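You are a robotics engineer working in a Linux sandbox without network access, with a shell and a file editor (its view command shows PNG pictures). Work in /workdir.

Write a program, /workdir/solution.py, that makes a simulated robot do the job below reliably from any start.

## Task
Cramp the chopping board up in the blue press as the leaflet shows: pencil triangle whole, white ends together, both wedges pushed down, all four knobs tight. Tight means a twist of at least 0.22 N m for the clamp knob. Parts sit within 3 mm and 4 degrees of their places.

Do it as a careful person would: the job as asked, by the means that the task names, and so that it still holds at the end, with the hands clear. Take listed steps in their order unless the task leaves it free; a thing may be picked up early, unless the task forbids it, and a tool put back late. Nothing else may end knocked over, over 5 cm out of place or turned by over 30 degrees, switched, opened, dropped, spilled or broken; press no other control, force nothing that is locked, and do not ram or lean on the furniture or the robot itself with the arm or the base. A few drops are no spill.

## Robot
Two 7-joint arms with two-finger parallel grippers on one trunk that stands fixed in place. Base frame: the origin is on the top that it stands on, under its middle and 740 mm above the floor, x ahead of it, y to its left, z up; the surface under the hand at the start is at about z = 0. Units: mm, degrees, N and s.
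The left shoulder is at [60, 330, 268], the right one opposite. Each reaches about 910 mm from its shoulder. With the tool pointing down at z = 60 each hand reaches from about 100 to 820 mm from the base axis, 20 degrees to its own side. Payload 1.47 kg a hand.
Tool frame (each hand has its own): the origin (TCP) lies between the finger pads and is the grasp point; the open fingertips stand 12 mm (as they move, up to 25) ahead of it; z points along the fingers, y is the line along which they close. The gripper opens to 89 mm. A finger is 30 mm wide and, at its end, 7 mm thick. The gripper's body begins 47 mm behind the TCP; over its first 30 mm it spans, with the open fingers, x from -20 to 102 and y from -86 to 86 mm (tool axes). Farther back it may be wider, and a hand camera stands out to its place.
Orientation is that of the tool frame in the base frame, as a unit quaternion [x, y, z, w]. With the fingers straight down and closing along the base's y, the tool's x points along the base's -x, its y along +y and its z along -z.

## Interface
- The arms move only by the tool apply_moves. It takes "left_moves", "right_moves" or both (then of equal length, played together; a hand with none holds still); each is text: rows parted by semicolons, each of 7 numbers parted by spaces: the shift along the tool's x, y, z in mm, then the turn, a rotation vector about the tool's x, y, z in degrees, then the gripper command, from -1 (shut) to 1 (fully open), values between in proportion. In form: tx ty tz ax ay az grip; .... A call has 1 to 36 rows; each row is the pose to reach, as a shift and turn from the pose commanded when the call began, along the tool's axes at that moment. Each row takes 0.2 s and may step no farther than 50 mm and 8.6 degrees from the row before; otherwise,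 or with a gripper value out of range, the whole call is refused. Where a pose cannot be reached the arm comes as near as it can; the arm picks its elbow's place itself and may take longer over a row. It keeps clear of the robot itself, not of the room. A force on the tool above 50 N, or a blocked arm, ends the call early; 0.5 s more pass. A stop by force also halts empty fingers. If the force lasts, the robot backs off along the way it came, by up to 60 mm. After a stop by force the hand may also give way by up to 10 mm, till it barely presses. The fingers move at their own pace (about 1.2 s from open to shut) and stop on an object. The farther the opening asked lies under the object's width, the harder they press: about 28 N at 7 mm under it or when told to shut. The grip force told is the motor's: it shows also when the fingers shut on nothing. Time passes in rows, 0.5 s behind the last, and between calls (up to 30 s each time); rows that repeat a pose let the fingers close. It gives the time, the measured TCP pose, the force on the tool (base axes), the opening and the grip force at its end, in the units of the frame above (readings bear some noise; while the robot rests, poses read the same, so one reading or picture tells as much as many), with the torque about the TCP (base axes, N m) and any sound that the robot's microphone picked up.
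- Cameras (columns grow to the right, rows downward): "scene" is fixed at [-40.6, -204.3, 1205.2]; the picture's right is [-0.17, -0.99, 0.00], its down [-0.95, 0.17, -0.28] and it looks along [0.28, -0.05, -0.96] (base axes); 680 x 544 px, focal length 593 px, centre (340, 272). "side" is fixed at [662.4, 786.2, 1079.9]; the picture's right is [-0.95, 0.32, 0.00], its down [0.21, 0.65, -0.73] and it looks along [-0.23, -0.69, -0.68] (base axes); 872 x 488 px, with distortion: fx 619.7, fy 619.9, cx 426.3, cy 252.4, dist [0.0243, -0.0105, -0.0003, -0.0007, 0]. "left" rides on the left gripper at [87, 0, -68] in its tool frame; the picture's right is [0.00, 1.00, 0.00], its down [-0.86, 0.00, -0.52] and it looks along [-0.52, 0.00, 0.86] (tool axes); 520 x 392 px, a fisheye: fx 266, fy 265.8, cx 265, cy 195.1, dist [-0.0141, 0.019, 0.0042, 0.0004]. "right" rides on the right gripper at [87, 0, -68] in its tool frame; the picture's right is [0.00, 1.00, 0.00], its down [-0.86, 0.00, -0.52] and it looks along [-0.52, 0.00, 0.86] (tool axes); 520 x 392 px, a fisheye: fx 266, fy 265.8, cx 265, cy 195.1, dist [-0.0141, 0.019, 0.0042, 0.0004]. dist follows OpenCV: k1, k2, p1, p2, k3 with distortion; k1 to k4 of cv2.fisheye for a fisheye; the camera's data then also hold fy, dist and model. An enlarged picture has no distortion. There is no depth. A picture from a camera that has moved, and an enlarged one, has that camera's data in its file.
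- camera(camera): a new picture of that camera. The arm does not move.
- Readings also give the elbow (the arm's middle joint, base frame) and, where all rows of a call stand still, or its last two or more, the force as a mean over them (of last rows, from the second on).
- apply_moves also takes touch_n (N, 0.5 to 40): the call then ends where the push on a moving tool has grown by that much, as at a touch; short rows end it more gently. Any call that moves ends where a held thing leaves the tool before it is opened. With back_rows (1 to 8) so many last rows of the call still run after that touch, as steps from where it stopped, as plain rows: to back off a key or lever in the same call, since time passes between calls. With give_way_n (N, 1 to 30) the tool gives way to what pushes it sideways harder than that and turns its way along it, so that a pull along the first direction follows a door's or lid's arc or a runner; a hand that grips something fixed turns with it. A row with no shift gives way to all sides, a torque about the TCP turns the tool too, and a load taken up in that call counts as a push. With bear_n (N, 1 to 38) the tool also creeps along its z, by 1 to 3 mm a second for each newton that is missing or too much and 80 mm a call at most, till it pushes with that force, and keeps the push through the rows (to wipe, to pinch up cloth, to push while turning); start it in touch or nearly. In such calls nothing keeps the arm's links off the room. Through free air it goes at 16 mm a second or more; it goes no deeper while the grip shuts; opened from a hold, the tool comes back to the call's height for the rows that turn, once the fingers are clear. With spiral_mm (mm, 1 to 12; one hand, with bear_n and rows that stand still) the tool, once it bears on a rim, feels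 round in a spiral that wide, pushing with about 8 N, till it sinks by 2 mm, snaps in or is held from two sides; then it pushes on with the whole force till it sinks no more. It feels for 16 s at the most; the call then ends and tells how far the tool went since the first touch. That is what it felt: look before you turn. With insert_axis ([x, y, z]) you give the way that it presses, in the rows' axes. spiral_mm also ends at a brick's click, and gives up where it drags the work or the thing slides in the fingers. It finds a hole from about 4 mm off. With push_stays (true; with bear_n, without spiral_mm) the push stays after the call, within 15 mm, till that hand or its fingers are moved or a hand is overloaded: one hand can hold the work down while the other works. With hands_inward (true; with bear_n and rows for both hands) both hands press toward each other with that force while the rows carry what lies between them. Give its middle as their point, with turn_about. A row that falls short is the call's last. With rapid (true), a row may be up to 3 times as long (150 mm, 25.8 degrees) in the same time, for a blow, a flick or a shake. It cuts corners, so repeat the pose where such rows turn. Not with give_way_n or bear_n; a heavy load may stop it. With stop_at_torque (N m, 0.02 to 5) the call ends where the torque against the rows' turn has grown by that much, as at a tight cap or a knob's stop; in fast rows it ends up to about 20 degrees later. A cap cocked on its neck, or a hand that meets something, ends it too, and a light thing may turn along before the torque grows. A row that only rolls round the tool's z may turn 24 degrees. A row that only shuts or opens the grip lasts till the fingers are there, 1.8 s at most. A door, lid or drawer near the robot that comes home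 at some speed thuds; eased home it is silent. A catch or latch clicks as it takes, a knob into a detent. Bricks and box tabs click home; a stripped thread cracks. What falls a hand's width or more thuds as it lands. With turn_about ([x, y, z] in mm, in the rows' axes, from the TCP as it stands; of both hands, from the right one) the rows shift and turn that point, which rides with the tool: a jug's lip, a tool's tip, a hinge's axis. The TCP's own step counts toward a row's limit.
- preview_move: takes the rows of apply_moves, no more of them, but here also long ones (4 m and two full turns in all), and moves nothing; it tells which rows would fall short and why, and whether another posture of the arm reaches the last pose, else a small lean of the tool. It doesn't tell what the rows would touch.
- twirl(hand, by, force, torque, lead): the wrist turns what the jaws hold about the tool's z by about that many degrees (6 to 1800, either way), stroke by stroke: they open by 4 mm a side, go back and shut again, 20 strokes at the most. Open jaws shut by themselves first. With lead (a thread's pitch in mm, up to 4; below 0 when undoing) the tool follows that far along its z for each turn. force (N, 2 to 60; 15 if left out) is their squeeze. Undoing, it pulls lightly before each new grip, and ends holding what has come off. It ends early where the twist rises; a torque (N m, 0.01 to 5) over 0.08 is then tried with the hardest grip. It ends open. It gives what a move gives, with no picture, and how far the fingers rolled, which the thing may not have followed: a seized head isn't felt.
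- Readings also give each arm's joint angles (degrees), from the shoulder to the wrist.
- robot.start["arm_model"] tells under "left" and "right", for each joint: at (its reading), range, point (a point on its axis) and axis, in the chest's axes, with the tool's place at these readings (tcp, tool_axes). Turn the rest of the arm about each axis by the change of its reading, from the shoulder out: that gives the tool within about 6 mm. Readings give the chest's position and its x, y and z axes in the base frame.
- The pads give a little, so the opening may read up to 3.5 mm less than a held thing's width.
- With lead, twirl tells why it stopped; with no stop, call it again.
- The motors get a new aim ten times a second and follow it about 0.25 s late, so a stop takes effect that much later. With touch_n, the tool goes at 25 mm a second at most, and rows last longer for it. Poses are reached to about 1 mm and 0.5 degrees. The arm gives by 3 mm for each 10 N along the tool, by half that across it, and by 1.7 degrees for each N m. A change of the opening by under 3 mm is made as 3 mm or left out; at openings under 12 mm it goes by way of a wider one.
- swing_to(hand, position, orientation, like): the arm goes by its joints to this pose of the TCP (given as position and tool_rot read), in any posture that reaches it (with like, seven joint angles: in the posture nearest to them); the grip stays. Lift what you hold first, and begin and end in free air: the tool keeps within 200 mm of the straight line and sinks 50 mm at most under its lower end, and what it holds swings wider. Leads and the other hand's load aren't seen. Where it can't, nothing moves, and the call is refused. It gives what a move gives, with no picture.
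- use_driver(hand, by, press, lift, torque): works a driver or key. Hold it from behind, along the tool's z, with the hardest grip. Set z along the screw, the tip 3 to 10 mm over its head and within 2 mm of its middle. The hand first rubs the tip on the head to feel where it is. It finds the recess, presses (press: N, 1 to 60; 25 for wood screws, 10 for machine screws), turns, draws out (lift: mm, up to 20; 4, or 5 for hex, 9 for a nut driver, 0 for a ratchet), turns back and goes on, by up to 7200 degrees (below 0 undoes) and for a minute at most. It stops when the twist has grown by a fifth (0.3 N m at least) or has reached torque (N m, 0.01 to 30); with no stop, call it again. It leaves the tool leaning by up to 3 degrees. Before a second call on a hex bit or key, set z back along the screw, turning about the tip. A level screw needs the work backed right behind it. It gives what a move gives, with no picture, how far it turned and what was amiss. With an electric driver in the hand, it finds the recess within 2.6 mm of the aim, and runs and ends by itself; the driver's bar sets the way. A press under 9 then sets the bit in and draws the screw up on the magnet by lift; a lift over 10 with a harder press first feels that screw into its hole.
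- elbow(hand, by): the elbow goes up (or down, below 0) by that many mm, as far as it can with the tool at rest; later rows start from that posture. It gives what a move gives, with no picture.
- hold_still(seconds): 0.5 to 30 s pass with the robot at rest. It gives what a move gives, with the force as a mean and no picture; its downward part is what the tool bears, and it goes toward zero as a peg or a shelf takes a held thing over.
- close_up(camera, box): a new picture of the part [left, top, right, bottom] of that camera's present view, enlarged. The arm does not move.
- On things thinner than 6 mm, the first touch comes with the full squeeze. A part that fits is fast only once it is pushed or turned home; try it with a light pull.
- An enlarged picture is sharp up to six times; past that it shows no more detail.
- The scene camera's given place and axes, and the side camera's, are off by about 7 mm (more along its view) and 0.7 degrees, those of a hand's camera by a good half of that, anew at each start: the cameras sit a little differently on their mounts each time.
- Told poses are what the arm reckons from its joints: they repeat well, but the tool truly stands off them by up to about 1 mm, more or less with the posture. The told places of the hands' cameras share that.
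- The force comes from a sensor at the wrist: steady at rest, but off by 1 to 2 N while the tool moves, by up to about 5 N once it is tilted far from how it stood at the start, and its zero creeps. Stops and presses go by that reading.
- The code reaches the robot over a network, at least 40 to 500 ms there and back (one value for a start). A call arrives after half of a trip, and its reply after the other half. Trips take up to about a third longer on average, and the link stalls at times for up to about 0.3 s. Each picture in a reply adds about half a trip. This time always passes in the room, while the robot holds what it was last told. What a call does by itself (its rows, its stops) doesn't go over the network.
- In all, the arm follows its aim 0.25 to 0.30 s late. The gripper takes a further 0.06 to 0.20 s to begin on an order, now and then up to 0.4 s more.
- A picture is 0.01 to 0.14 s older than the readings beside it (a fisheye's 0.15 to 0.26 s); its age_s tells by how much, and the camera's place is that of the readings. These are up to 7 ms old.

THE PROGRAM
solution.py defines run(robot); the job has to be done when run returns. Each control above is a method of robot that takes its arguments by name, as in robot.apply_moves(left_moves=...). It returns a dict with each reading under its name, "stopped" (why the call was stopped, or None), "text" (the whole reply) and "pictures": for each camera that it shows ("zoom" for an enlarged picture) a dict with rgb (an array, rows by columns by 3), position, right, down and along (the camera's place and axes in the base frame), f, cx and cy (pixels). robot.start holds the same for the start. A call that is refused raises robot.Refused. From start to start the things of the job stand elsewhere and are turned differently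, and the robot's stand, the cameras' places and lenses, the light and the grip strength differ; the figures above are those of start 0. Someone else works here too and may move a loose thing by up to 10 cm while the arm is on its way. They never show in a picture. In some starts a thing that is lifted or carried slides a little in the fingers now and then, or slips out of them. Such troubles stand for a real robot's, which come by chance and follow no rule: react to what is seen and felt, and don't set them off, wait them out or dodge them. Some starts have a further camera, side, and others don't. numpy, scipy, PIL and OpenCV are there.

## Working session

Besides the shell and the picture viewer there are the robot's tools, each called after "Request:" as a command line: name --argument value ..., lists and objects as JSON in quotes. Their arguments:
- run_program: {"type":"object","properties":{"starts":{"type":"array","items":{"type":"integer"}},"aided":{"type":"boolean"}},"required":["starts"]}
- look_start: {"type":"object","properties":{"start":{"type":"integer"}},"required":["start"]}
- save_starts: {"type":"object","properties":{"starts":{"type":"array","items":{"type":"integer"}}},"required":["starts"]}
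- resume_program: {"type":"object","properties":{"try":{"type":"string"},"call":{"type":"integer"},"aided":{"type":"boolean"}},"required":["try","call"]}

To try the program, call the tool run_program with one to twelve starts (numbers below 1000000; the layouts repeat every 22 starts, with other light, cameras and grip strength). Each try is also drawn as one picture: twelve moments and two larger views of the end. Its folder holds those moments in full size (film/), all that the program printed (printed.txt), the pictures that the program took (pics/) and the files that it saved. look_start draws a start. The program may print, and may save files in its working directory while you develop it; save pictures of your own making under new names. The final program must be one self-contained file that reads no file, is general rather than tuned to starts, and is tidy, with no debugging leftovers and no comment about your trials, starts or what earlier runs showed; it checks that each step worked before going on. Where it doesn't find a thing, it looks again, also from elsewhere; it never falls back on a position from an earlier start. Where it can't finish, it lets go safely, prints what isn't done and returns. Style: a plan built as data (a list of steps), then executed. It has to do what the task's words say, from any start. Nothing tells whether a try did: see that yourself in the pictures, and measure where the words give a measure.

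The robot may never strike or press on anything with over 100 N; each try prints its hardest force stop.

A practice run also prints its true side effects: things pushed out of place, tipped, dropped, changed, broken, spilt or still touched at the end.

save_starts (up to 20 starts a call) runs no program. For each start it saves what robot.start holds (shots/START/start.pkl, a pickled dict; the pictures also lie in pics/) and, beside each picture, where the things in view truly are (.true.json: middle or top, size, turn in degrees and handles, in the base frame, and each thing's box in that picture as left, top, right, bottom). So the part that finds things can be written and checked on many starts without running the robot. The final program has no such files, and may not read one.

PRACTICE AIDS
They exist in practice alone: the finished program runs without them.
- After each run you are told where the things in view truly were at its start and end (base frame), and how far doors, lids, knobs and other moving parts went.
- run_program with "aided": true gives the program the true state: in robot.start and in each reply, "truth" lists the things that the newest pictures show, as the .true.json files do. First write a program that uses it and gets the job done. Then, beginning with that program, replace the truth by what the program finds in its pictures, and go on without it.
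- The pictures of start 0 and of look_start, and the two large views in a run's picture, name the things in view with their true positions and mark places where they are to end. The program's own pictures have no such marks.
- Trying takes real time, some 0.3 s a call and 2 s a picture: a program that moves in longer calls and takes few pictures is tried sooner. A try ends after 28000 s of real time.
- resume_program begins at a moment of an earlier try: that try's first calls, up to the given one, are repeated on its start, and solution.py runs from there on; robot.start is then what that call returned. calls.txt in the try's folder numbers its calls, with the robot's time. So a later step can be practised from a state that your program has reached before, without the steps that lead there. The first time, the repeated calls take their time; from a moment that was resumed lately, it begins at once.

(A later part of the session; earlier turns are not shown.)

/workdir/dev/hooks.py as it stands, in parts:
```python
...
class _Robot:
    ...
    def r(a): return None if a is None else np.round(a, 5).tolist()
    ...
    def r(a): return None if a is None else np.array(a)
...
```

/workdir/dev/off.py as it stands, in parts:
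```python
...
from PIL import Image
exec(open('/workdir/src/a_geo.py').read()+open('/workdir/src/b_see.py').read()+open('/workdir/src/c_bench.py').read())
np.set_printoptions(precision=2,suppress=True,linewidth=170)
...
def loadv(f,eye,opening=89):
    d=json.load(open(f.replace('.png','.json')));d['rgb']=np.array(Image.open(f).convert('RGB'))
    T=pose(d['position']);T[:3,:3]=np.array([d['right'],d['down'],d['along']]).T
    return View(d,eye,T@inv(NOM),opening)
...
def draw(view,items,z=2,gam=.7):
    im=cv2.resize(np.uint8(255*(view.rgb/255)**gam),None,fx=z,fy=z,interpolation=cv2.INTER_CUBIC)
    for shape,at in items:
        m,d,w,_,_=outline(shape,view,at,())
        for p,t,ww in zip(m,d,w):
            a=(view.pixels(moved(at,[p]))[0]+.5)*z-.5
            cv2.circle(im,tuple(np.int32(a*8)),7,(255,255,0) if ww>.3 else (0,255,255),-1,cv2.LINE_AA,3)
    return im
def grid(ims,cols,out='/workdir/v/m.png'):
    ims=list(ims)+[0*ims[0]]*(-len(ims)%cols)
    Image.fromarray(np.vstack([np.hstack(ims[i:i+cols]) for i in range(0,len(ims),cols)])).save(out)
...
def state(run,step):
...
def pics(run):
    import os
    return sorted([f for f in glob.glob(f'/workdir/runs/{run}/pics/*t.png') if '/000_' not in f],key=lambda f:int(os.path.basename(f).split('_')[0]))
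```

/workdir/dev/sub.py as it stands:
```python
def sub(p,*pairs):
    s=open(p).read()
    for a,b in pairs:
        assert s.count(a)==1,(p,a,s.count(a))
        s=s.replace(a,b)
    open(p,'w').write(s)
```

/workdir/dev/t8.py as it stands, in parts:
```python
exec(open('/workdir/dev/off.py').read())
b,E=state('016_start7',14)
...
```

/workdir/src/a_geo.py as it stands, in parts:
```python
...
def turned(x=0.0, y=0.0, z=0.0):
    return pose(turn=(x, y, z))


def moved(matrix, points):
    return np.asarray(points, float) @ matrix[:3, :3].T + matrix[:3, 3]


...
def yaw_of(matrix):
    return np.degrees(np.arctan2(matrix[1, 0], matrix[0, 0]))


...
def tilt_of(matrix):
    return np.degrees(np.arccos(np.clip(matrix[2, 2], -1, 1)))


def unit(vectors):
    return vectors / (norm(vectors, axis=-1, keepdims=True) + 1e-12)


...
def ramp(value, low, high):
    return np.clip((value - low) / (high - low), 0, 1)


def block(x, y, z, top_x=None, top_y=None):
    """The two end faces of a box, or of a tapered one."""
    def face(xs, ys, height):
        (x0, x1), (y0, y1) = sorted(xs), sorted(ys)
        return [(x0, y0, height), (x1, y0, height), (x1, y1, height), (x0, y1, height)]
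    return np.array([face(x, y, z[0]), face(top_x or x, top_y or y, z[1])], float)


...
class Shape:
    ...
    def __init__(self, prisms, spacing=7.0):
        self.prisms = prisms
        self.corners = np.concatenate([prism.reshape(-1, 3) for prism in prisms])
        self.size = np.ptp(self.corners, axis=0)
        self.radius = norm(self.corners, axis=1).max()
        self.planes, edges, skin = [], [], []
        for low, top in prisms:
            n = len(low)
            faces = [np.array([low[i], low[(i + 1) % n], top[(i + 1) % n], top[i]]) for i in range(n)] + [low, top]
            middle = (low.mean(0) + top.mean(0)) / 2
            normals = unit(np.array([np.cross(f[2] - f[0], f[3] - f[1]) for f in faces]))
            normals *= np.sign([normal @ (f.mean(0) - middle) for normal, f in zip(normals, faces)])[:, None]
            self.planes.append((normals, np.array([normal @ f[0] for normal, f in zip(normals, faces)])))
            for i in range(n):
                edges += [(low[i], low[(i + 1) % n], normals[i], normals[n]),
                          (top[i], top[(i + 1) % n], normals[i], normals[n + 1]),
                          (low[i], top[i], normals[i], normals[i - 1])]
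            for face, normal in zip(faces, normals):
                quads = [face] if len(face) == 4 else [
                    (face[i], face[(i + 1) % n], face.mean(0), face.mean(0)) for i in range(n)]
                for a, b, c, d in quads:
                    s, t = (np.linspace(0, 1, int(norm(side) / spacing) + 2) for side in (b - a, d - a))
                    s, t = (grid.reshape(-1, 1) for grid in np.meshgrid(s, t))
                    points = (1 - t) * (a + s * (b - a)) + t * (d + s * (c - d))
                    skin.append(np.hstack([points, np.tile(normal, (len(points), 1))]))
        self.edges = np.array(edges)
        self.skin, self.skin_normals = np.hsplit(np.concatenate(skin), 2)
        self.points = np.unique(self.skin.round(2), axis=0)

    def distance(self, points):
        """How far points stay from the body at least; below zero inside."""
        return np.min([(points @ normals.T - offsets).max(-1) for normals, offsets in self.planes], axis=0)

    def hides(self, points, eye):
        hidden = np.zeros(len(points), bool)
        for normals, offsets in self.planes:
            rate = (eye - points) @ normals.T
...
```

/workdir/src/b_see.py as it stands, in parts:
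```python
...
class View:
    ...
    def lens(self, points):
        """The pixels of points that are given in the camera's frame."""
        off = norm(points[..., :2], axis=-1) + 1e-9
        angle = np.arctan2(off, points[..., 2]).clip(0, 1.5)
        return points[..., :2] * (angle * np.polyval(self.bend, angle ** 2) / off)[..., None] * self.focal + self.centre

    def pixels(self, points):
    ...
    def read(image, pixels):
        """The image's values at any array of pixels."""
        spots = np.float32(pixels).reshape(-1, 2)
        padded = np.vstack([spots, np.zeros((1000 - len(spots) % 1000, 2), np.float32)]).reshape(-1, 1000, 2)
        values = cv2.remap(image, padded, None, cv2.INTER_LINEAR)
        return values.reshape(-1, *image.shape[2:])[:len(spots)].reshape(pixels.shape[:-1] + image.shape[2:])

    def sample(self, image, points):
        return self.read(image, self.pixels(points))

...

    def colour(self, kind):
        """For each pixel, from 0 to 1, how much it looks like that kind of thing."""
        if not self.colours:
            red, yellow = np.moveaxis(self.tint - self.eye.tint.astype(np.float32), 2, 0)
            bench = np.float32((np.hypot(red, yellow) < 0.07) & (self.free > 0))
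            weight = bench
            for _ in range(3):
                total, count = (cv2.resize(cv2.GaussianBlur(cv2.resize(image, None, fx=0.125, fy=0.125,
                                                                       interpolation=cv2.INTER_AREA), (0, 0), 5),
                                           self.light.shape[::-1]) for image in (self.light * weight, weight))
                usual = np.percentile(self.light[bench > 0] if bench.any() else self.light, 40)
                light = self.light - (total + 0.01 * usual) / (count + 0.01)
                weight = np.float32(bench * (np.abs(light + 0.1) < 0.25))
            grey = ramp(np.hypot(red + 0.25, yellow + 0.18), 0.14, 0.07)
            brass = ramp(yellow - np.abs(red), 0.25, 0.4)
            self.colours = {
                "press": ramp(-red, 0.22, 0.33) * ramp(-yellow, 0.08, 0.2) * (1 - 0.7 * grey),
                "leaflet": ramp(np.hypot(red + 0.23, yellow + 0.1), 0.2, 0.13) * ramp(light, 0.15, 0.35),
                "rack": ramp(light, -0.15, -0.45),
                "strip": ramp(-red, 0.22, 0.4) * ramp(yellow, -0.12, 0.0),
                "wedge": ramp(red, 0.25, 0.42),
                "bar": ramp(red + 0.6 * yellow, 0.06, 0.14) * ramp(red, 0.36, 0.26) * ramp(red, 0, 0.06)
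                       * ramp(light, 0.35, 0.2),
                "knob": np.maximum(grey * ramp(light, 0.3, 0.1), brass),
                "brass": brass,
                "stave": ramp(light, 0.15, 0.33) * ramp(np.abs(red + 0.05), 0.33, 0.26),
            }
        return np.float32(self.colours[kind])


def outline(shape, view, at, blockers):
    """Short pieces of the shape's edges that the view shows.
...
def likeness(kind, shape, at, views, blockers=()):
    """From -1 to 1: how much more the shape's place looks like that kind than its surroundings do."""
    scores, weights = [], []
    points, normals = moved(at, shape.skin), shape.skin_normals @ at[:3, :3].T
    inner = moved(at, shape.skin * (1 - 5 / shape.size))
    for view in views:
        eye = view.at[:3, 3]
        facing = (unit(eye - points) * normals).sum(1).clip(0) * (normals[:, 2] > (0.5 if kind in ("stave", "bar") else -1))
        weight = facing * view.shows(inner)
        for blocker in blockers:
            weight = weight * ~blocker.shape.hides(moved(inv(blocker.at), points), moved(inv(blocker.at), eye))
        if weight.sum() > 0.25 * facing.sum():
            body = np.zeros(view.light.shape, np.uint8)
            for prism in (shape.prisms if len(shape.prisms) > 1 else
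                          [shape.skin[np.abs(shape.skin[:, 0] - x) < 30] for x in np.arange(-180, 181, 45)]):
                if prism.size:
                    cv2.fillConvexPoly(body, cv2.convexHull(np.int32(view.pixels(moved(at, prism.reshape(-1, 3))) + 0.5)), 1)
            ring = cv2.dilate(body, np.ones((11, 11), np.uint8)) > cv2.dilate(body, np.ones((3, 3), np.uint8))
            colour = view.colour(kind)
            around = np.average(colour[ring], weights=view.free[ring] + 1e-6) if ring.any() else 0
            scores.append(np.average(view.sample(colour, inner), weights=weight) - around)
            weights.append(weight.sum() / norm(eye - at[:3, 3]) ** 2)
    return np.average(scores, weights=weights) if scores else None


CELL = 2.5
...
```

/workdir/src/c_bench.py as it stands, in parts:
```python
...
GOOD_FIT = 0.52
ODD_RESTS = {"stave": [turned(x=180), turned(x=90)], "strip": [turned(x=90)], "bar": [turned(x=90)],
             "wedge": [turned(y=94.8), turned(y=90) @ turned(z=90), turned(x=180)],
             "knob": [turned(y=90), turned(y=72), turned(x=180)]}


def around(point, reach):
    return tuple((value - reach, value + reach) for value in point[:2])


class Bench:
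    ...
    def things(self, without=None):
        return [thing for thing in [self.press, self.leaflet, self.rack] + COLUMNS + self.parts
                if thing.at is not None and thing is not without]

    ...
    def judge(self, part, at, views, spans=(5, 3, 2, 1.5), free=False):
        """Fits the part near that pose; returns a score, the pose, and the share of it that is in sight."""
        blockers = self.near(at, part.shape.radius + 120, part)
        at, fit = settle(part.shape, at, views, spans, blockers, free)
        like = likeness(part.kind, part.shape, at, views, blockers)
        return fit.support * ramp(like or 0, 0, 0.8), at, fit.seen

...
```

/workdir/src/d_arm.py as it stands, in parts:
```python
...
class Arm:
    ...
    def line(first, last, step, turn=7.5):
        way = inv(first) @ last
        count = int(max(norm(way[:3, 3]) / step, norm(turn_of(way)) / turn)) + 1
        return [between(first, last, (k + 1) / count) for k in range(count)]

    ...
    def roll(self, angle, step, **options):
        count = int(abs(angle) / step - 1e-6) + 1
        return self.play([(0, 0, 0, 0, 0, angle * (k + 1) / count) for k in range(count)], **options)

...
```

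```bash
cd /workdir; cat > src/b_see2.py <<'E'
# ---------------------------------------------------------------- finding a part that has fallen

FLIPPED = turned(x=180)
WEDGE_SLOPE = np.degrees(np.arctan(5 / 60))
RESTS = {"stave": [np.eye(4), turned(x=90)], "strip": [np.eye(4), turned(x=90)], "bar": [np.eye(4), turned(x=90)],
         "wedge": [np.eye(4), turned(y=90 - WEDGE_SLOPE), turned(x=90), FLIPPED],
         "knob": [np.eye(4), turned(y=90), turned(y=64), FLIPPED]}


def relief(things, area):
    """How high the things stand on each cell of the area; their walls are set back a little."""
    x, y = np.meshgrid(np.arange(*area[0], CELL), np.arange(*area[1], CELL), indexing="ij")
    heights = np.zeros(x.shape, np.float32)
    for thing in things:
        near = np.hypot(x - thing.at[0, 3], y - thing.at[1, 3]) < thing.shape.radius
        feet = moved(inv(thing.at), np.stack([x[near], y[near], 0 * x[near]], -1))
        for normals, offsets in thing.shape.planes:
            rate = normals @ thing.at[2, :3]
            share = (offsets - 2 - feet @ normals.T) / np.where(np.abs(rate) < 1e-6, 1e-6, rate)
            top, bottom = share[:, rate > -1e-6].min(1), share[:, rate <= -1e-6].max(1)
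            heights[near] = np.maximum(heights[near], np.where(top > bottom, top + 2, 0))
    return heights


class Clues:
    """The edges and colours in a view that the known things do not account for."""

    def __init__(self, view, kind, things):
        self.view, lines, bodies = view, *np.zeros((2, *view.light.shape), np.uint8)
        for thing in things:
            middles, directions, *_ = outline(thing.shape, view, thing.at, [other for other in things if other is not thing])
            for ends in zip(*(view.pixels(moved(thing.at, middles + k * directions)) for k in (-4, 4))):
                cv2.line(lines, *np.int32(np.round(ends)).tolist(), 1, 3)
            if thing.kind == kind:
                bodies |= view.cover(thing.shape, thing.at)
        self.colour = view.colour(kind) * (1 - 0.5 * np.float32(bodies))
        slopes = [cv2.Sobel(view.smooth, -1, *order, scale=0.2) / (norm(view.smooth, axis=2, keepdims=True) + 20)
                  for order in ((1, 0), (0, 1))]
        across = np.array([norm(slopes[1] * np.cos(angle) - slopes[0] * np.sin(angle), axis=2)
                           for angle in np.arange(8) * np.pi / 8])
        self.edges = np.float32(ramp(across - 1.5 * np.roll(across, 4, axis=0), 0.01, 0.12) * (1 - 0.65 * lines))

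    def rate(self, shape, turns, middles, blur):
        """Sums of edge evidence and of colour evidence, each with its weight, for many poses of the shape."""
        view = self.view
        to_camera = np.float32(inv(view.at))
        turns, middles = to_camera[:3, :3] @ turns, middles @ to_camera[:3, :3].T + to_camera[:3, 3]

        def placed(points):
            return np.float32(points) @ turns.transpose(0, 2, 1) + middles[:, None]

        def cells(pixels):
            columns, rows = np.moveaxis(np.int32(pixels + 0.5), -1, 0)
            return rows.clip(0, view.free.shape[0] - 1), columns.clip(0, view.free.shape[1] - 1)
        spots, directions, normal_a, normal_b, lengths = shape.edge_spots
        eyes = -np.einsum("nij,ni->nj", turns, middles)
        facing_a, facing_b = (eyes @ normal.T > (normal * spots).sum(1) for normal in (normal_a, normal_b))
        weights = lengths * ((facing_a != facing_b) + 0.4 * (facing_a & facing_b & ((normal_a * normal_b).sum(1) < 0.6)))
        pixels = view.lens(placed(spots))
        along = view.lens(placed(spots + directions)) - pixels
        bins = np.int32(np.arctan2(along[..., 1], along[..., 0]) * 8 / np.pi + 8.5) % 8
        width = 2 * int(blur) + 1
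        edges = np.array([cv2.GaussianBlur(cv2.dilate(image, np.ones((width, width), np.uint8)), (0, 0), blur)
                          for image in self.edges])
        edge, inner = cells(pixels), cells(view.lens(placed(spots * (1 - 7 / shape.size))))
        shown, free = weights * view.free[edge], view.free[inner]
        return np.array([(shown * edges[(bins, *edge)]).sum(1), np.maximum(shown.sum(1), 0.4 * weights.sum(1)),
                         (free * self.colour[inner]).sum(1), free.sum(1) + 1])


def hunt(part, views, area, things):
    """Likely poses of a part that may lie anyhow on the bench or on the things, by breeding guesses.

    A guess holds a rest, x, y, yaw and two angles of lean. Returns the best poses, each with whether it leans.
    """
    shape, chance, corner = part.shape, np.random.default_rng(1), np.array(area)[:, 0]
    heights, clues = relief(things, area), [Clues(view, part.kind, things) for view in views]
    rests, body = np.array(RESTS[part.kind])[:, :3, :3], shape.points[::len(shape.points) // 150 + 1]
    body = np.float32(np.vstack([body, shape.corners]))

    def placed(guesses):
        turns = Rotation.from_euler("xyz", guesses[:, [5, 4, 3]], degrees=True).as_matrix() @ rests[np.int32(guesses[:, 0])]
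        points = body @ np.float32(turns).transpose(0, 2, 1)
        cells = np.int32((points[..., :2] + np.float32(guesses[:, None, 1:3] - corner)) / CELL + 0.5)
        ground = heights[cells[..., 0].clip(0, heights.shape[0] - 1), cells[..., 1].clip(0, heights.shape[1] - 1)]
        return np.float32(turns), np.float32(np.c_[guesses[:, 1:3], (ground - points[..., 2]).max(1)])

    def rated(guesses, blur):
        turns, middles = placed(guesses)
        edge, edge_weight, colour, colour_weight = sum(clue.rate(shape, turns, middles, blur) for clue in clues)
        return edge / edge_weight * (0.15 + colour / colour_weight) * np.where(guesses[:, 4:].any(1), 0.93, 1)

    def fittest(guesses, scores, count):
        guesses = guesses[np.argsort(-scores)]
        niches = np.c_[guesses[:, 0], guesses[:, 1:3] / (0.3 * shape.radius + 10), guesses[:, 3] % 360 / 45,
                       guesses[:, 4:].any(1)]
        return guesses[np.sort(np.unique(np.floor(niches), axis=0, return_index=True)[1])[:count]]
    ground = np.stack([*(np.indices(heights.shape) * CELL + corner[:, None, None]), heights + 18], -1).reshape(-1, 3)
    sights = np.array([clue.view.sample(clue.view.free, ground) for clue in clues])
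    odds = ((sights * [clue.view.sample(clue.colour, ground) for clue in clues]).sum(0) / (sights.sum(0) + 0.3)) ** 4 + 1e-4
    count, lean = 12000, np.array([min(25, 900 / shape.radius), 25])
    guesses = np.c_[chance.integers(len(rests), size=count), ground[chance.choice(len(odds), count, p=odds / odds.sum()), :2],
                    chance.uniform(0, 360, count), chance.normal(0, lean, (count, 2)) * (chance.random((count, 2)) < 0.4)]
    for parents, blur in ((300, 4), (200, 3), (100, 2.5), (60, 2), (40, 1.5), (30, 1), (20, 1), (12, 0.7), (12, 0.7)):
        best = fittest(guesses, rated(guesses, blur), parents)
        young = np.repeat(best, 3000 // parents, axis=0)
        steps = chance.normal(size=young.shape) * (chance.random(young.shape) < 0.6) * blur
        steps *= (0, max(1.5, shape.radius / 15), 1.5, 150 / shape.radius, *(lean / 8))
        steps[:, 1:3] = Rotation.from_euler("z", young[:, 3:4], degrees=True).apply(np.c_[steps[:, 1:3], steps[:, 0]])[:, :2]
        young += steps
        young[chance.random(len(young)) < 0.25, 4:] = 0
        changed = chance.random(len(young)) < 0.1
        young[changed, 0] = chance.integers(len(rests), size=changed.sum())
        guesses = np.vstack([best, young])
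    best = fittest(guesses, rated(guesses, 0.7), 12)
    return [(np.block([[turn, middle[:, None]], [np.eye(4)[3:]]]), guess[4:].any()) for guess, turn, middle in zip(best, *placed(best))]


E
python3 - <<'E'
import sys; sys.path.insert(0,'dev')
from sub import sub
sub('src/a_geo.py',('''        self.points = np.unique(self.skin.round(2), axis=0)
''','''        self.points = np.unique(self.skin.round(2), axis=0)
        first, last, normal_a, normal_b = self.edges.transpose(1, 0, 2)
        lengths = norm(last - first, axis=1)
        counts = np.int32(np.ceil(lengths / max(self.radius / 5, 10)))
        edge = np.repeat(np.arange(len(counts)), counts)
        share = np.concatenate([(np.arange(count) + 0.5) / count for count in counts])[:, None]
        self.edge_spots = (first[edge] + share * (last - first)[edge], unit(last - first)[edge],
                           normal_a[edge], normal_b[edge], np.float32(lengths / counts)[edge])
'''))
sub('src/b_see.py',('''            body = np.zeros(view.light.shape, np.uint8)
            for prism in (shape.prisms if len(shape.prisms) > 1 else
                          [shape.skin[np.abs(shape.skin[:, 0] - x) < 30] for x in np.arange(-180, 181, 45)]):
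                if prism.size:
                    cv2.fillConvexPoly(body, cv2.convexHull(np.int32(view.pixels(moved(at, prism.reshape(-1, 3))) + 0.5)), 1)
''','''            body = view.cover(shape, at)
'''),
('''    def colour(self, kind):
''','''    def cover(self, shape, at):
        """The mask of the pixels that a part covers."""
        mask = np.zeros(self.light.shape, np.uint8)
        slices = [shape.skin[np.abs(shape.skin[:, 0] - x) < 30] for x in np.arange(-180, 181, 45)]
        for piece in shape.prisms if len(shape.prisms) > 1 else slices:
            if piece.size:
                cv2.fillConvexPoly(mask, cv2.convexHull(np.int32(self.pixels(moved(at, piece.reshape(-1, 3))) + 0.5)), 1)
        return mask

    def colour(self, kind):
'''),
('''        off = norm(points[..., :2], axis=-1) + 1e-9
        angle = np.arctan2(off, points[..., 2]).clip(0, 1.5)
        return points[..., :2] * (angle * np.polyval(self.bend, angle ** 2) / off)[..., None] * self.focal + self.centre
''','''        x, y, z = np.moveaxis(points, -1, 0)
        off = np.sqrt(x * x + y * y) + 1e-9
        angle = np.minimum(np.arctan2(off, z), 1.5)
        scale = angle * np.polyval(self.bend.astype(x.dtype), angle * angle) / off
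        return np.stack([way * scale * float(focal) + float(centre)
                         for way, focal, centre in zip((x, y), self.focal, self.centre)], -1)
'''))
sub('dev/off.py',("+open('/workdir/src/c_bench.py').read())","+open('/workdir/src/b_see2.py').read()+open('/workdir/src/c_bench.py').read())"))
sub('src/c_bench.py',('''ODD_RESTS = {"stave": [turned(x=180), turned(x=90)], "strip": [turned(x=90)], "bar": [turned(x=90)],
             "wedge": [turned(y=94.8), turned(y=90) @ turned(z=90), turned(x=180)],
             "knob": [turned(y=90), turned(y=72), turned(x=180)]}
''',''))
E
ls src; cat > dev/t9.py <<'E'
exec(open('/workdir/dev/off.py').read())
def P(at): return f"({at[0,3]:.1f},{at[1,3]:.1f},{at[2,3]:.1f} y{yaw_of(at):.1f} t{tilt_of(at):.1f})"
ims=[]
for run,srun,step,idx,pi,c in (('015_start4','016_start4',3,(22,23),1,(313,-97)),('016_start4','016_start4',6,(32,33),4,(310,-340)),('016_start0','016_start0',10,(42,43,44,45),9,(372,-338))):
    b,E=state(srun,step); fs=pics(run)
    V=[loadv(fs[i],E['right']) for i in idx]
    part=b.parts[pi]
    if part.place is not None: part=b.parts[8]
    part.at=None
    area=around(np.array(c),150+part.shape.radius)
    t=time.time();H=hunt(part,V,area,b.things());print(run,part.name,time.time()-t)
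    R=[]
    for at,lean in H:
        s,a2,seen=b.judge(part,at,V,(3,2,1.5),lean); R.append((s,a2)); print('  ',P(at),lean,'->',round(s,2),P(a2),round(seen,2))
    best=max(R,key=lambda r:r[0])[1]
    ims+=[draw(v,[(part.shape,best)],1) for v in V[:2]]
grid(ims,2)
E
python3 dev/t9.py
```

```text
a_geo.py
b_see.py
b_see2.py
c_bench.py
d_arm.py
e_job.py
015_start4 stave 2 0.7552127838134766
   (302.3,-59.2,35.8 y-38.9 t13.5) True -> 0.92 (308.6,-63.0,22.3 y-38.7 t13.5) 1.0
   (301.9,-59.1,34.8 y140.8 t13.0) True -> 0.92 (308.0,-63.2,23.1 y141.3 t12.8) 1.0
   (302.2,-58.8,47.4 y-38.5 t128.8) True -> 0.73 (304.1,-59.9,41.1 y-38.7 t129.9) 1.0
   (306.7,-62.7,36.7 y-38.4 t13.7) True -> 0.92 (308.5,-63.2,22.3 y-38.7 t13.5) 0.98
   (306.9,-63.2,35.7 y141.5 t13.0) True -> 0.92 (308.3,-63.4,22.7 y141.3 t13.3) 0.98
   (297.2,-58.1,56.5 y141.5 t116.4) True -> 0.68 (298.1,-59.0,56.0 y141.6 t116.8) 1.0
   (309.2,-64.5,49.4 y-39.0 t127.8) True -> 0.64 (308.8,-63.9,45.7 y-38.7 t129.5) 1.0
   (312.5,-70.4,58.3 y141.5 t117.3) True -> 0.6 (310.2,-68.7,59.5 y141.8 t117.0) 1.0
   (279.4,-43.7,51.6 y141.1 t119.3) True -> 0.49 (276.6,-40.7,38.2 y141.9 t121.5) 1.0
   (245.7,-14.6,22.0 y-37.6 t0.0) False -> 0.42 (248.6,-15.9,22.0 y-38.4 t0.0) 1.0
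   (245.4,-14.4,22.0 y142.0 t0.0) False -> 0.42 (248.4,-15.7,22.0 y141.6 t0.0) 1.0
   (262.8,-27.8,22.0 y-37.6 t0.0) False -> 0.41 (263.3,-27.7,22.0 y-38.3 t0.0) 1.0
016_start4 stave 5 0.7556962966918945
   (308.7,-339.3,40.0 y0.4 t0.0) False -> 1.0 (309.6,-338.9,40.0 y0.2 t0.0) 1.0
   (308.7,-339.3,40.0 y-179.9 t0.0) False -> 1.0 (309.6,-338.9,40.0 y-179.8 t0.0) 1.0
   (302.8,-339.2,48.9 y-179.7 t173.1) True -> 0.99 (307.8,-338.9,41.4 y-179.8 t176.8) 1.0
   (302.9,-338.4,47.8 y-179.8 t5.9) True -> 0.99 (308.1,-338.7,41.3 y-179.8 t3.1) 1.0
   (308.6,-339.3,40.0 y-0.1 t0.0) False -> 1.0 (309.6,-338.9,40.0 y0.2 t0.0) 1.0
   (308.4,-339.1,40.0 y179.9 t0.0) False -> 1.0 (309.6,-338.9,40.0 y-179.8 t0.0) 1.0
   (302.9,-338.4,49.3 y179.9 t6.9) True -> 0.99 (307.8,-338.7,41.5 y-179.8 t3.5) 1.0
   (303.7,-338.8,46.6 y180.0 t175.0) True -> 1.0 (308.2,-338.9,41.2 y-179.8 t177.7) 1.0
   (303.2,-339.2,47.7 y0.3 t6.2) True -> 0.99 (308.1,-339.2,41.3 y0.2 t3.3) 1.0
   (303.2,-339.2,48.5 y-0.0 t6.7) True -> 0.99 (307.9,-339.2,41.4 y0.2 t3.5) 1.0
   (302.8,-339.2,40.0 y-179.7 t0.0) False -> 1.0 (309.6,-338.9,40.0 y-179.8 t0.0) 1.0
   (308.7,-339.3,40.6 y0.5 t1.4) True -> 1.0 (309.8,-339.1,40.9 y0.2 t1.2) 1.0
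016_start0 wedge 1.2191071510314941
   (472.4,-233.7,6.5 y37.1 t85.2) False -> 0.99 (472.4,-233.8,6.5 y35.9 t85.2) 1.0
   (472.4,-233.7,6.6 y38.7 t85.1) True -> 0.99 (472.3,-233.7,7.4 y55.6 t85.4) 1.0
   (472.1,-233.8,7.2 y38.5 t86.5) True -> 0.99 (472.2,-233.7,7.3 y56.0 t85.6) 1.0
   (472.1,-233.7,7.5 y48.0 t86.8) True -> 0.99 (472.2,-233.7,7.3 y56.6 t85.6) 1.0
   (472.6,-233.6,9.2 y-43.3 t90.1) True -> 0.98 (473.1,-233.2,6.8 y43.0 t101.8) 1.0
   (472.0,-233.7,6.5 y-144.1 t85.2) False -> 0.89 (472.4,-233.8,6.5 y-143.5 t85.2) 1.0
   (472.3,-234.4,8.6 y-18.1 t87.6) True -> 0.99 (472.3,-233.8,7.3 y46.1 t85.6) 1.0
   (472.5,-233.7,10.4 y48.3 t92.5) True -> 0.97 (473.1,-233.2,7.0 y43.8 t102.2) 1.0
   (472.4,-233.9,10.6 y41.1 t93.0) True -> 0.97 (473.1,-233.2,7.0 y43.4 t102.3) 1.0
   (472.7,-233.4,9.2 y133.5 t89.9) True -> 0.98 (473.1,-233.2,6.9 y44.7 t101.8) 1.0
   (472.7,-233.6,9.3 y63.8 t90.5) True -> 0.97 (473.1,-233.2,6.9 y43.7 t102.0) 1.0
   (469.8,-235.8,18.1 y-142.6 t61.4) True -> 0.97 (472.3,-233.5,9.3 y-119.6 t81.5) 1.0<string>:670: RuntimeWarning: invalid value encountered in divide
```

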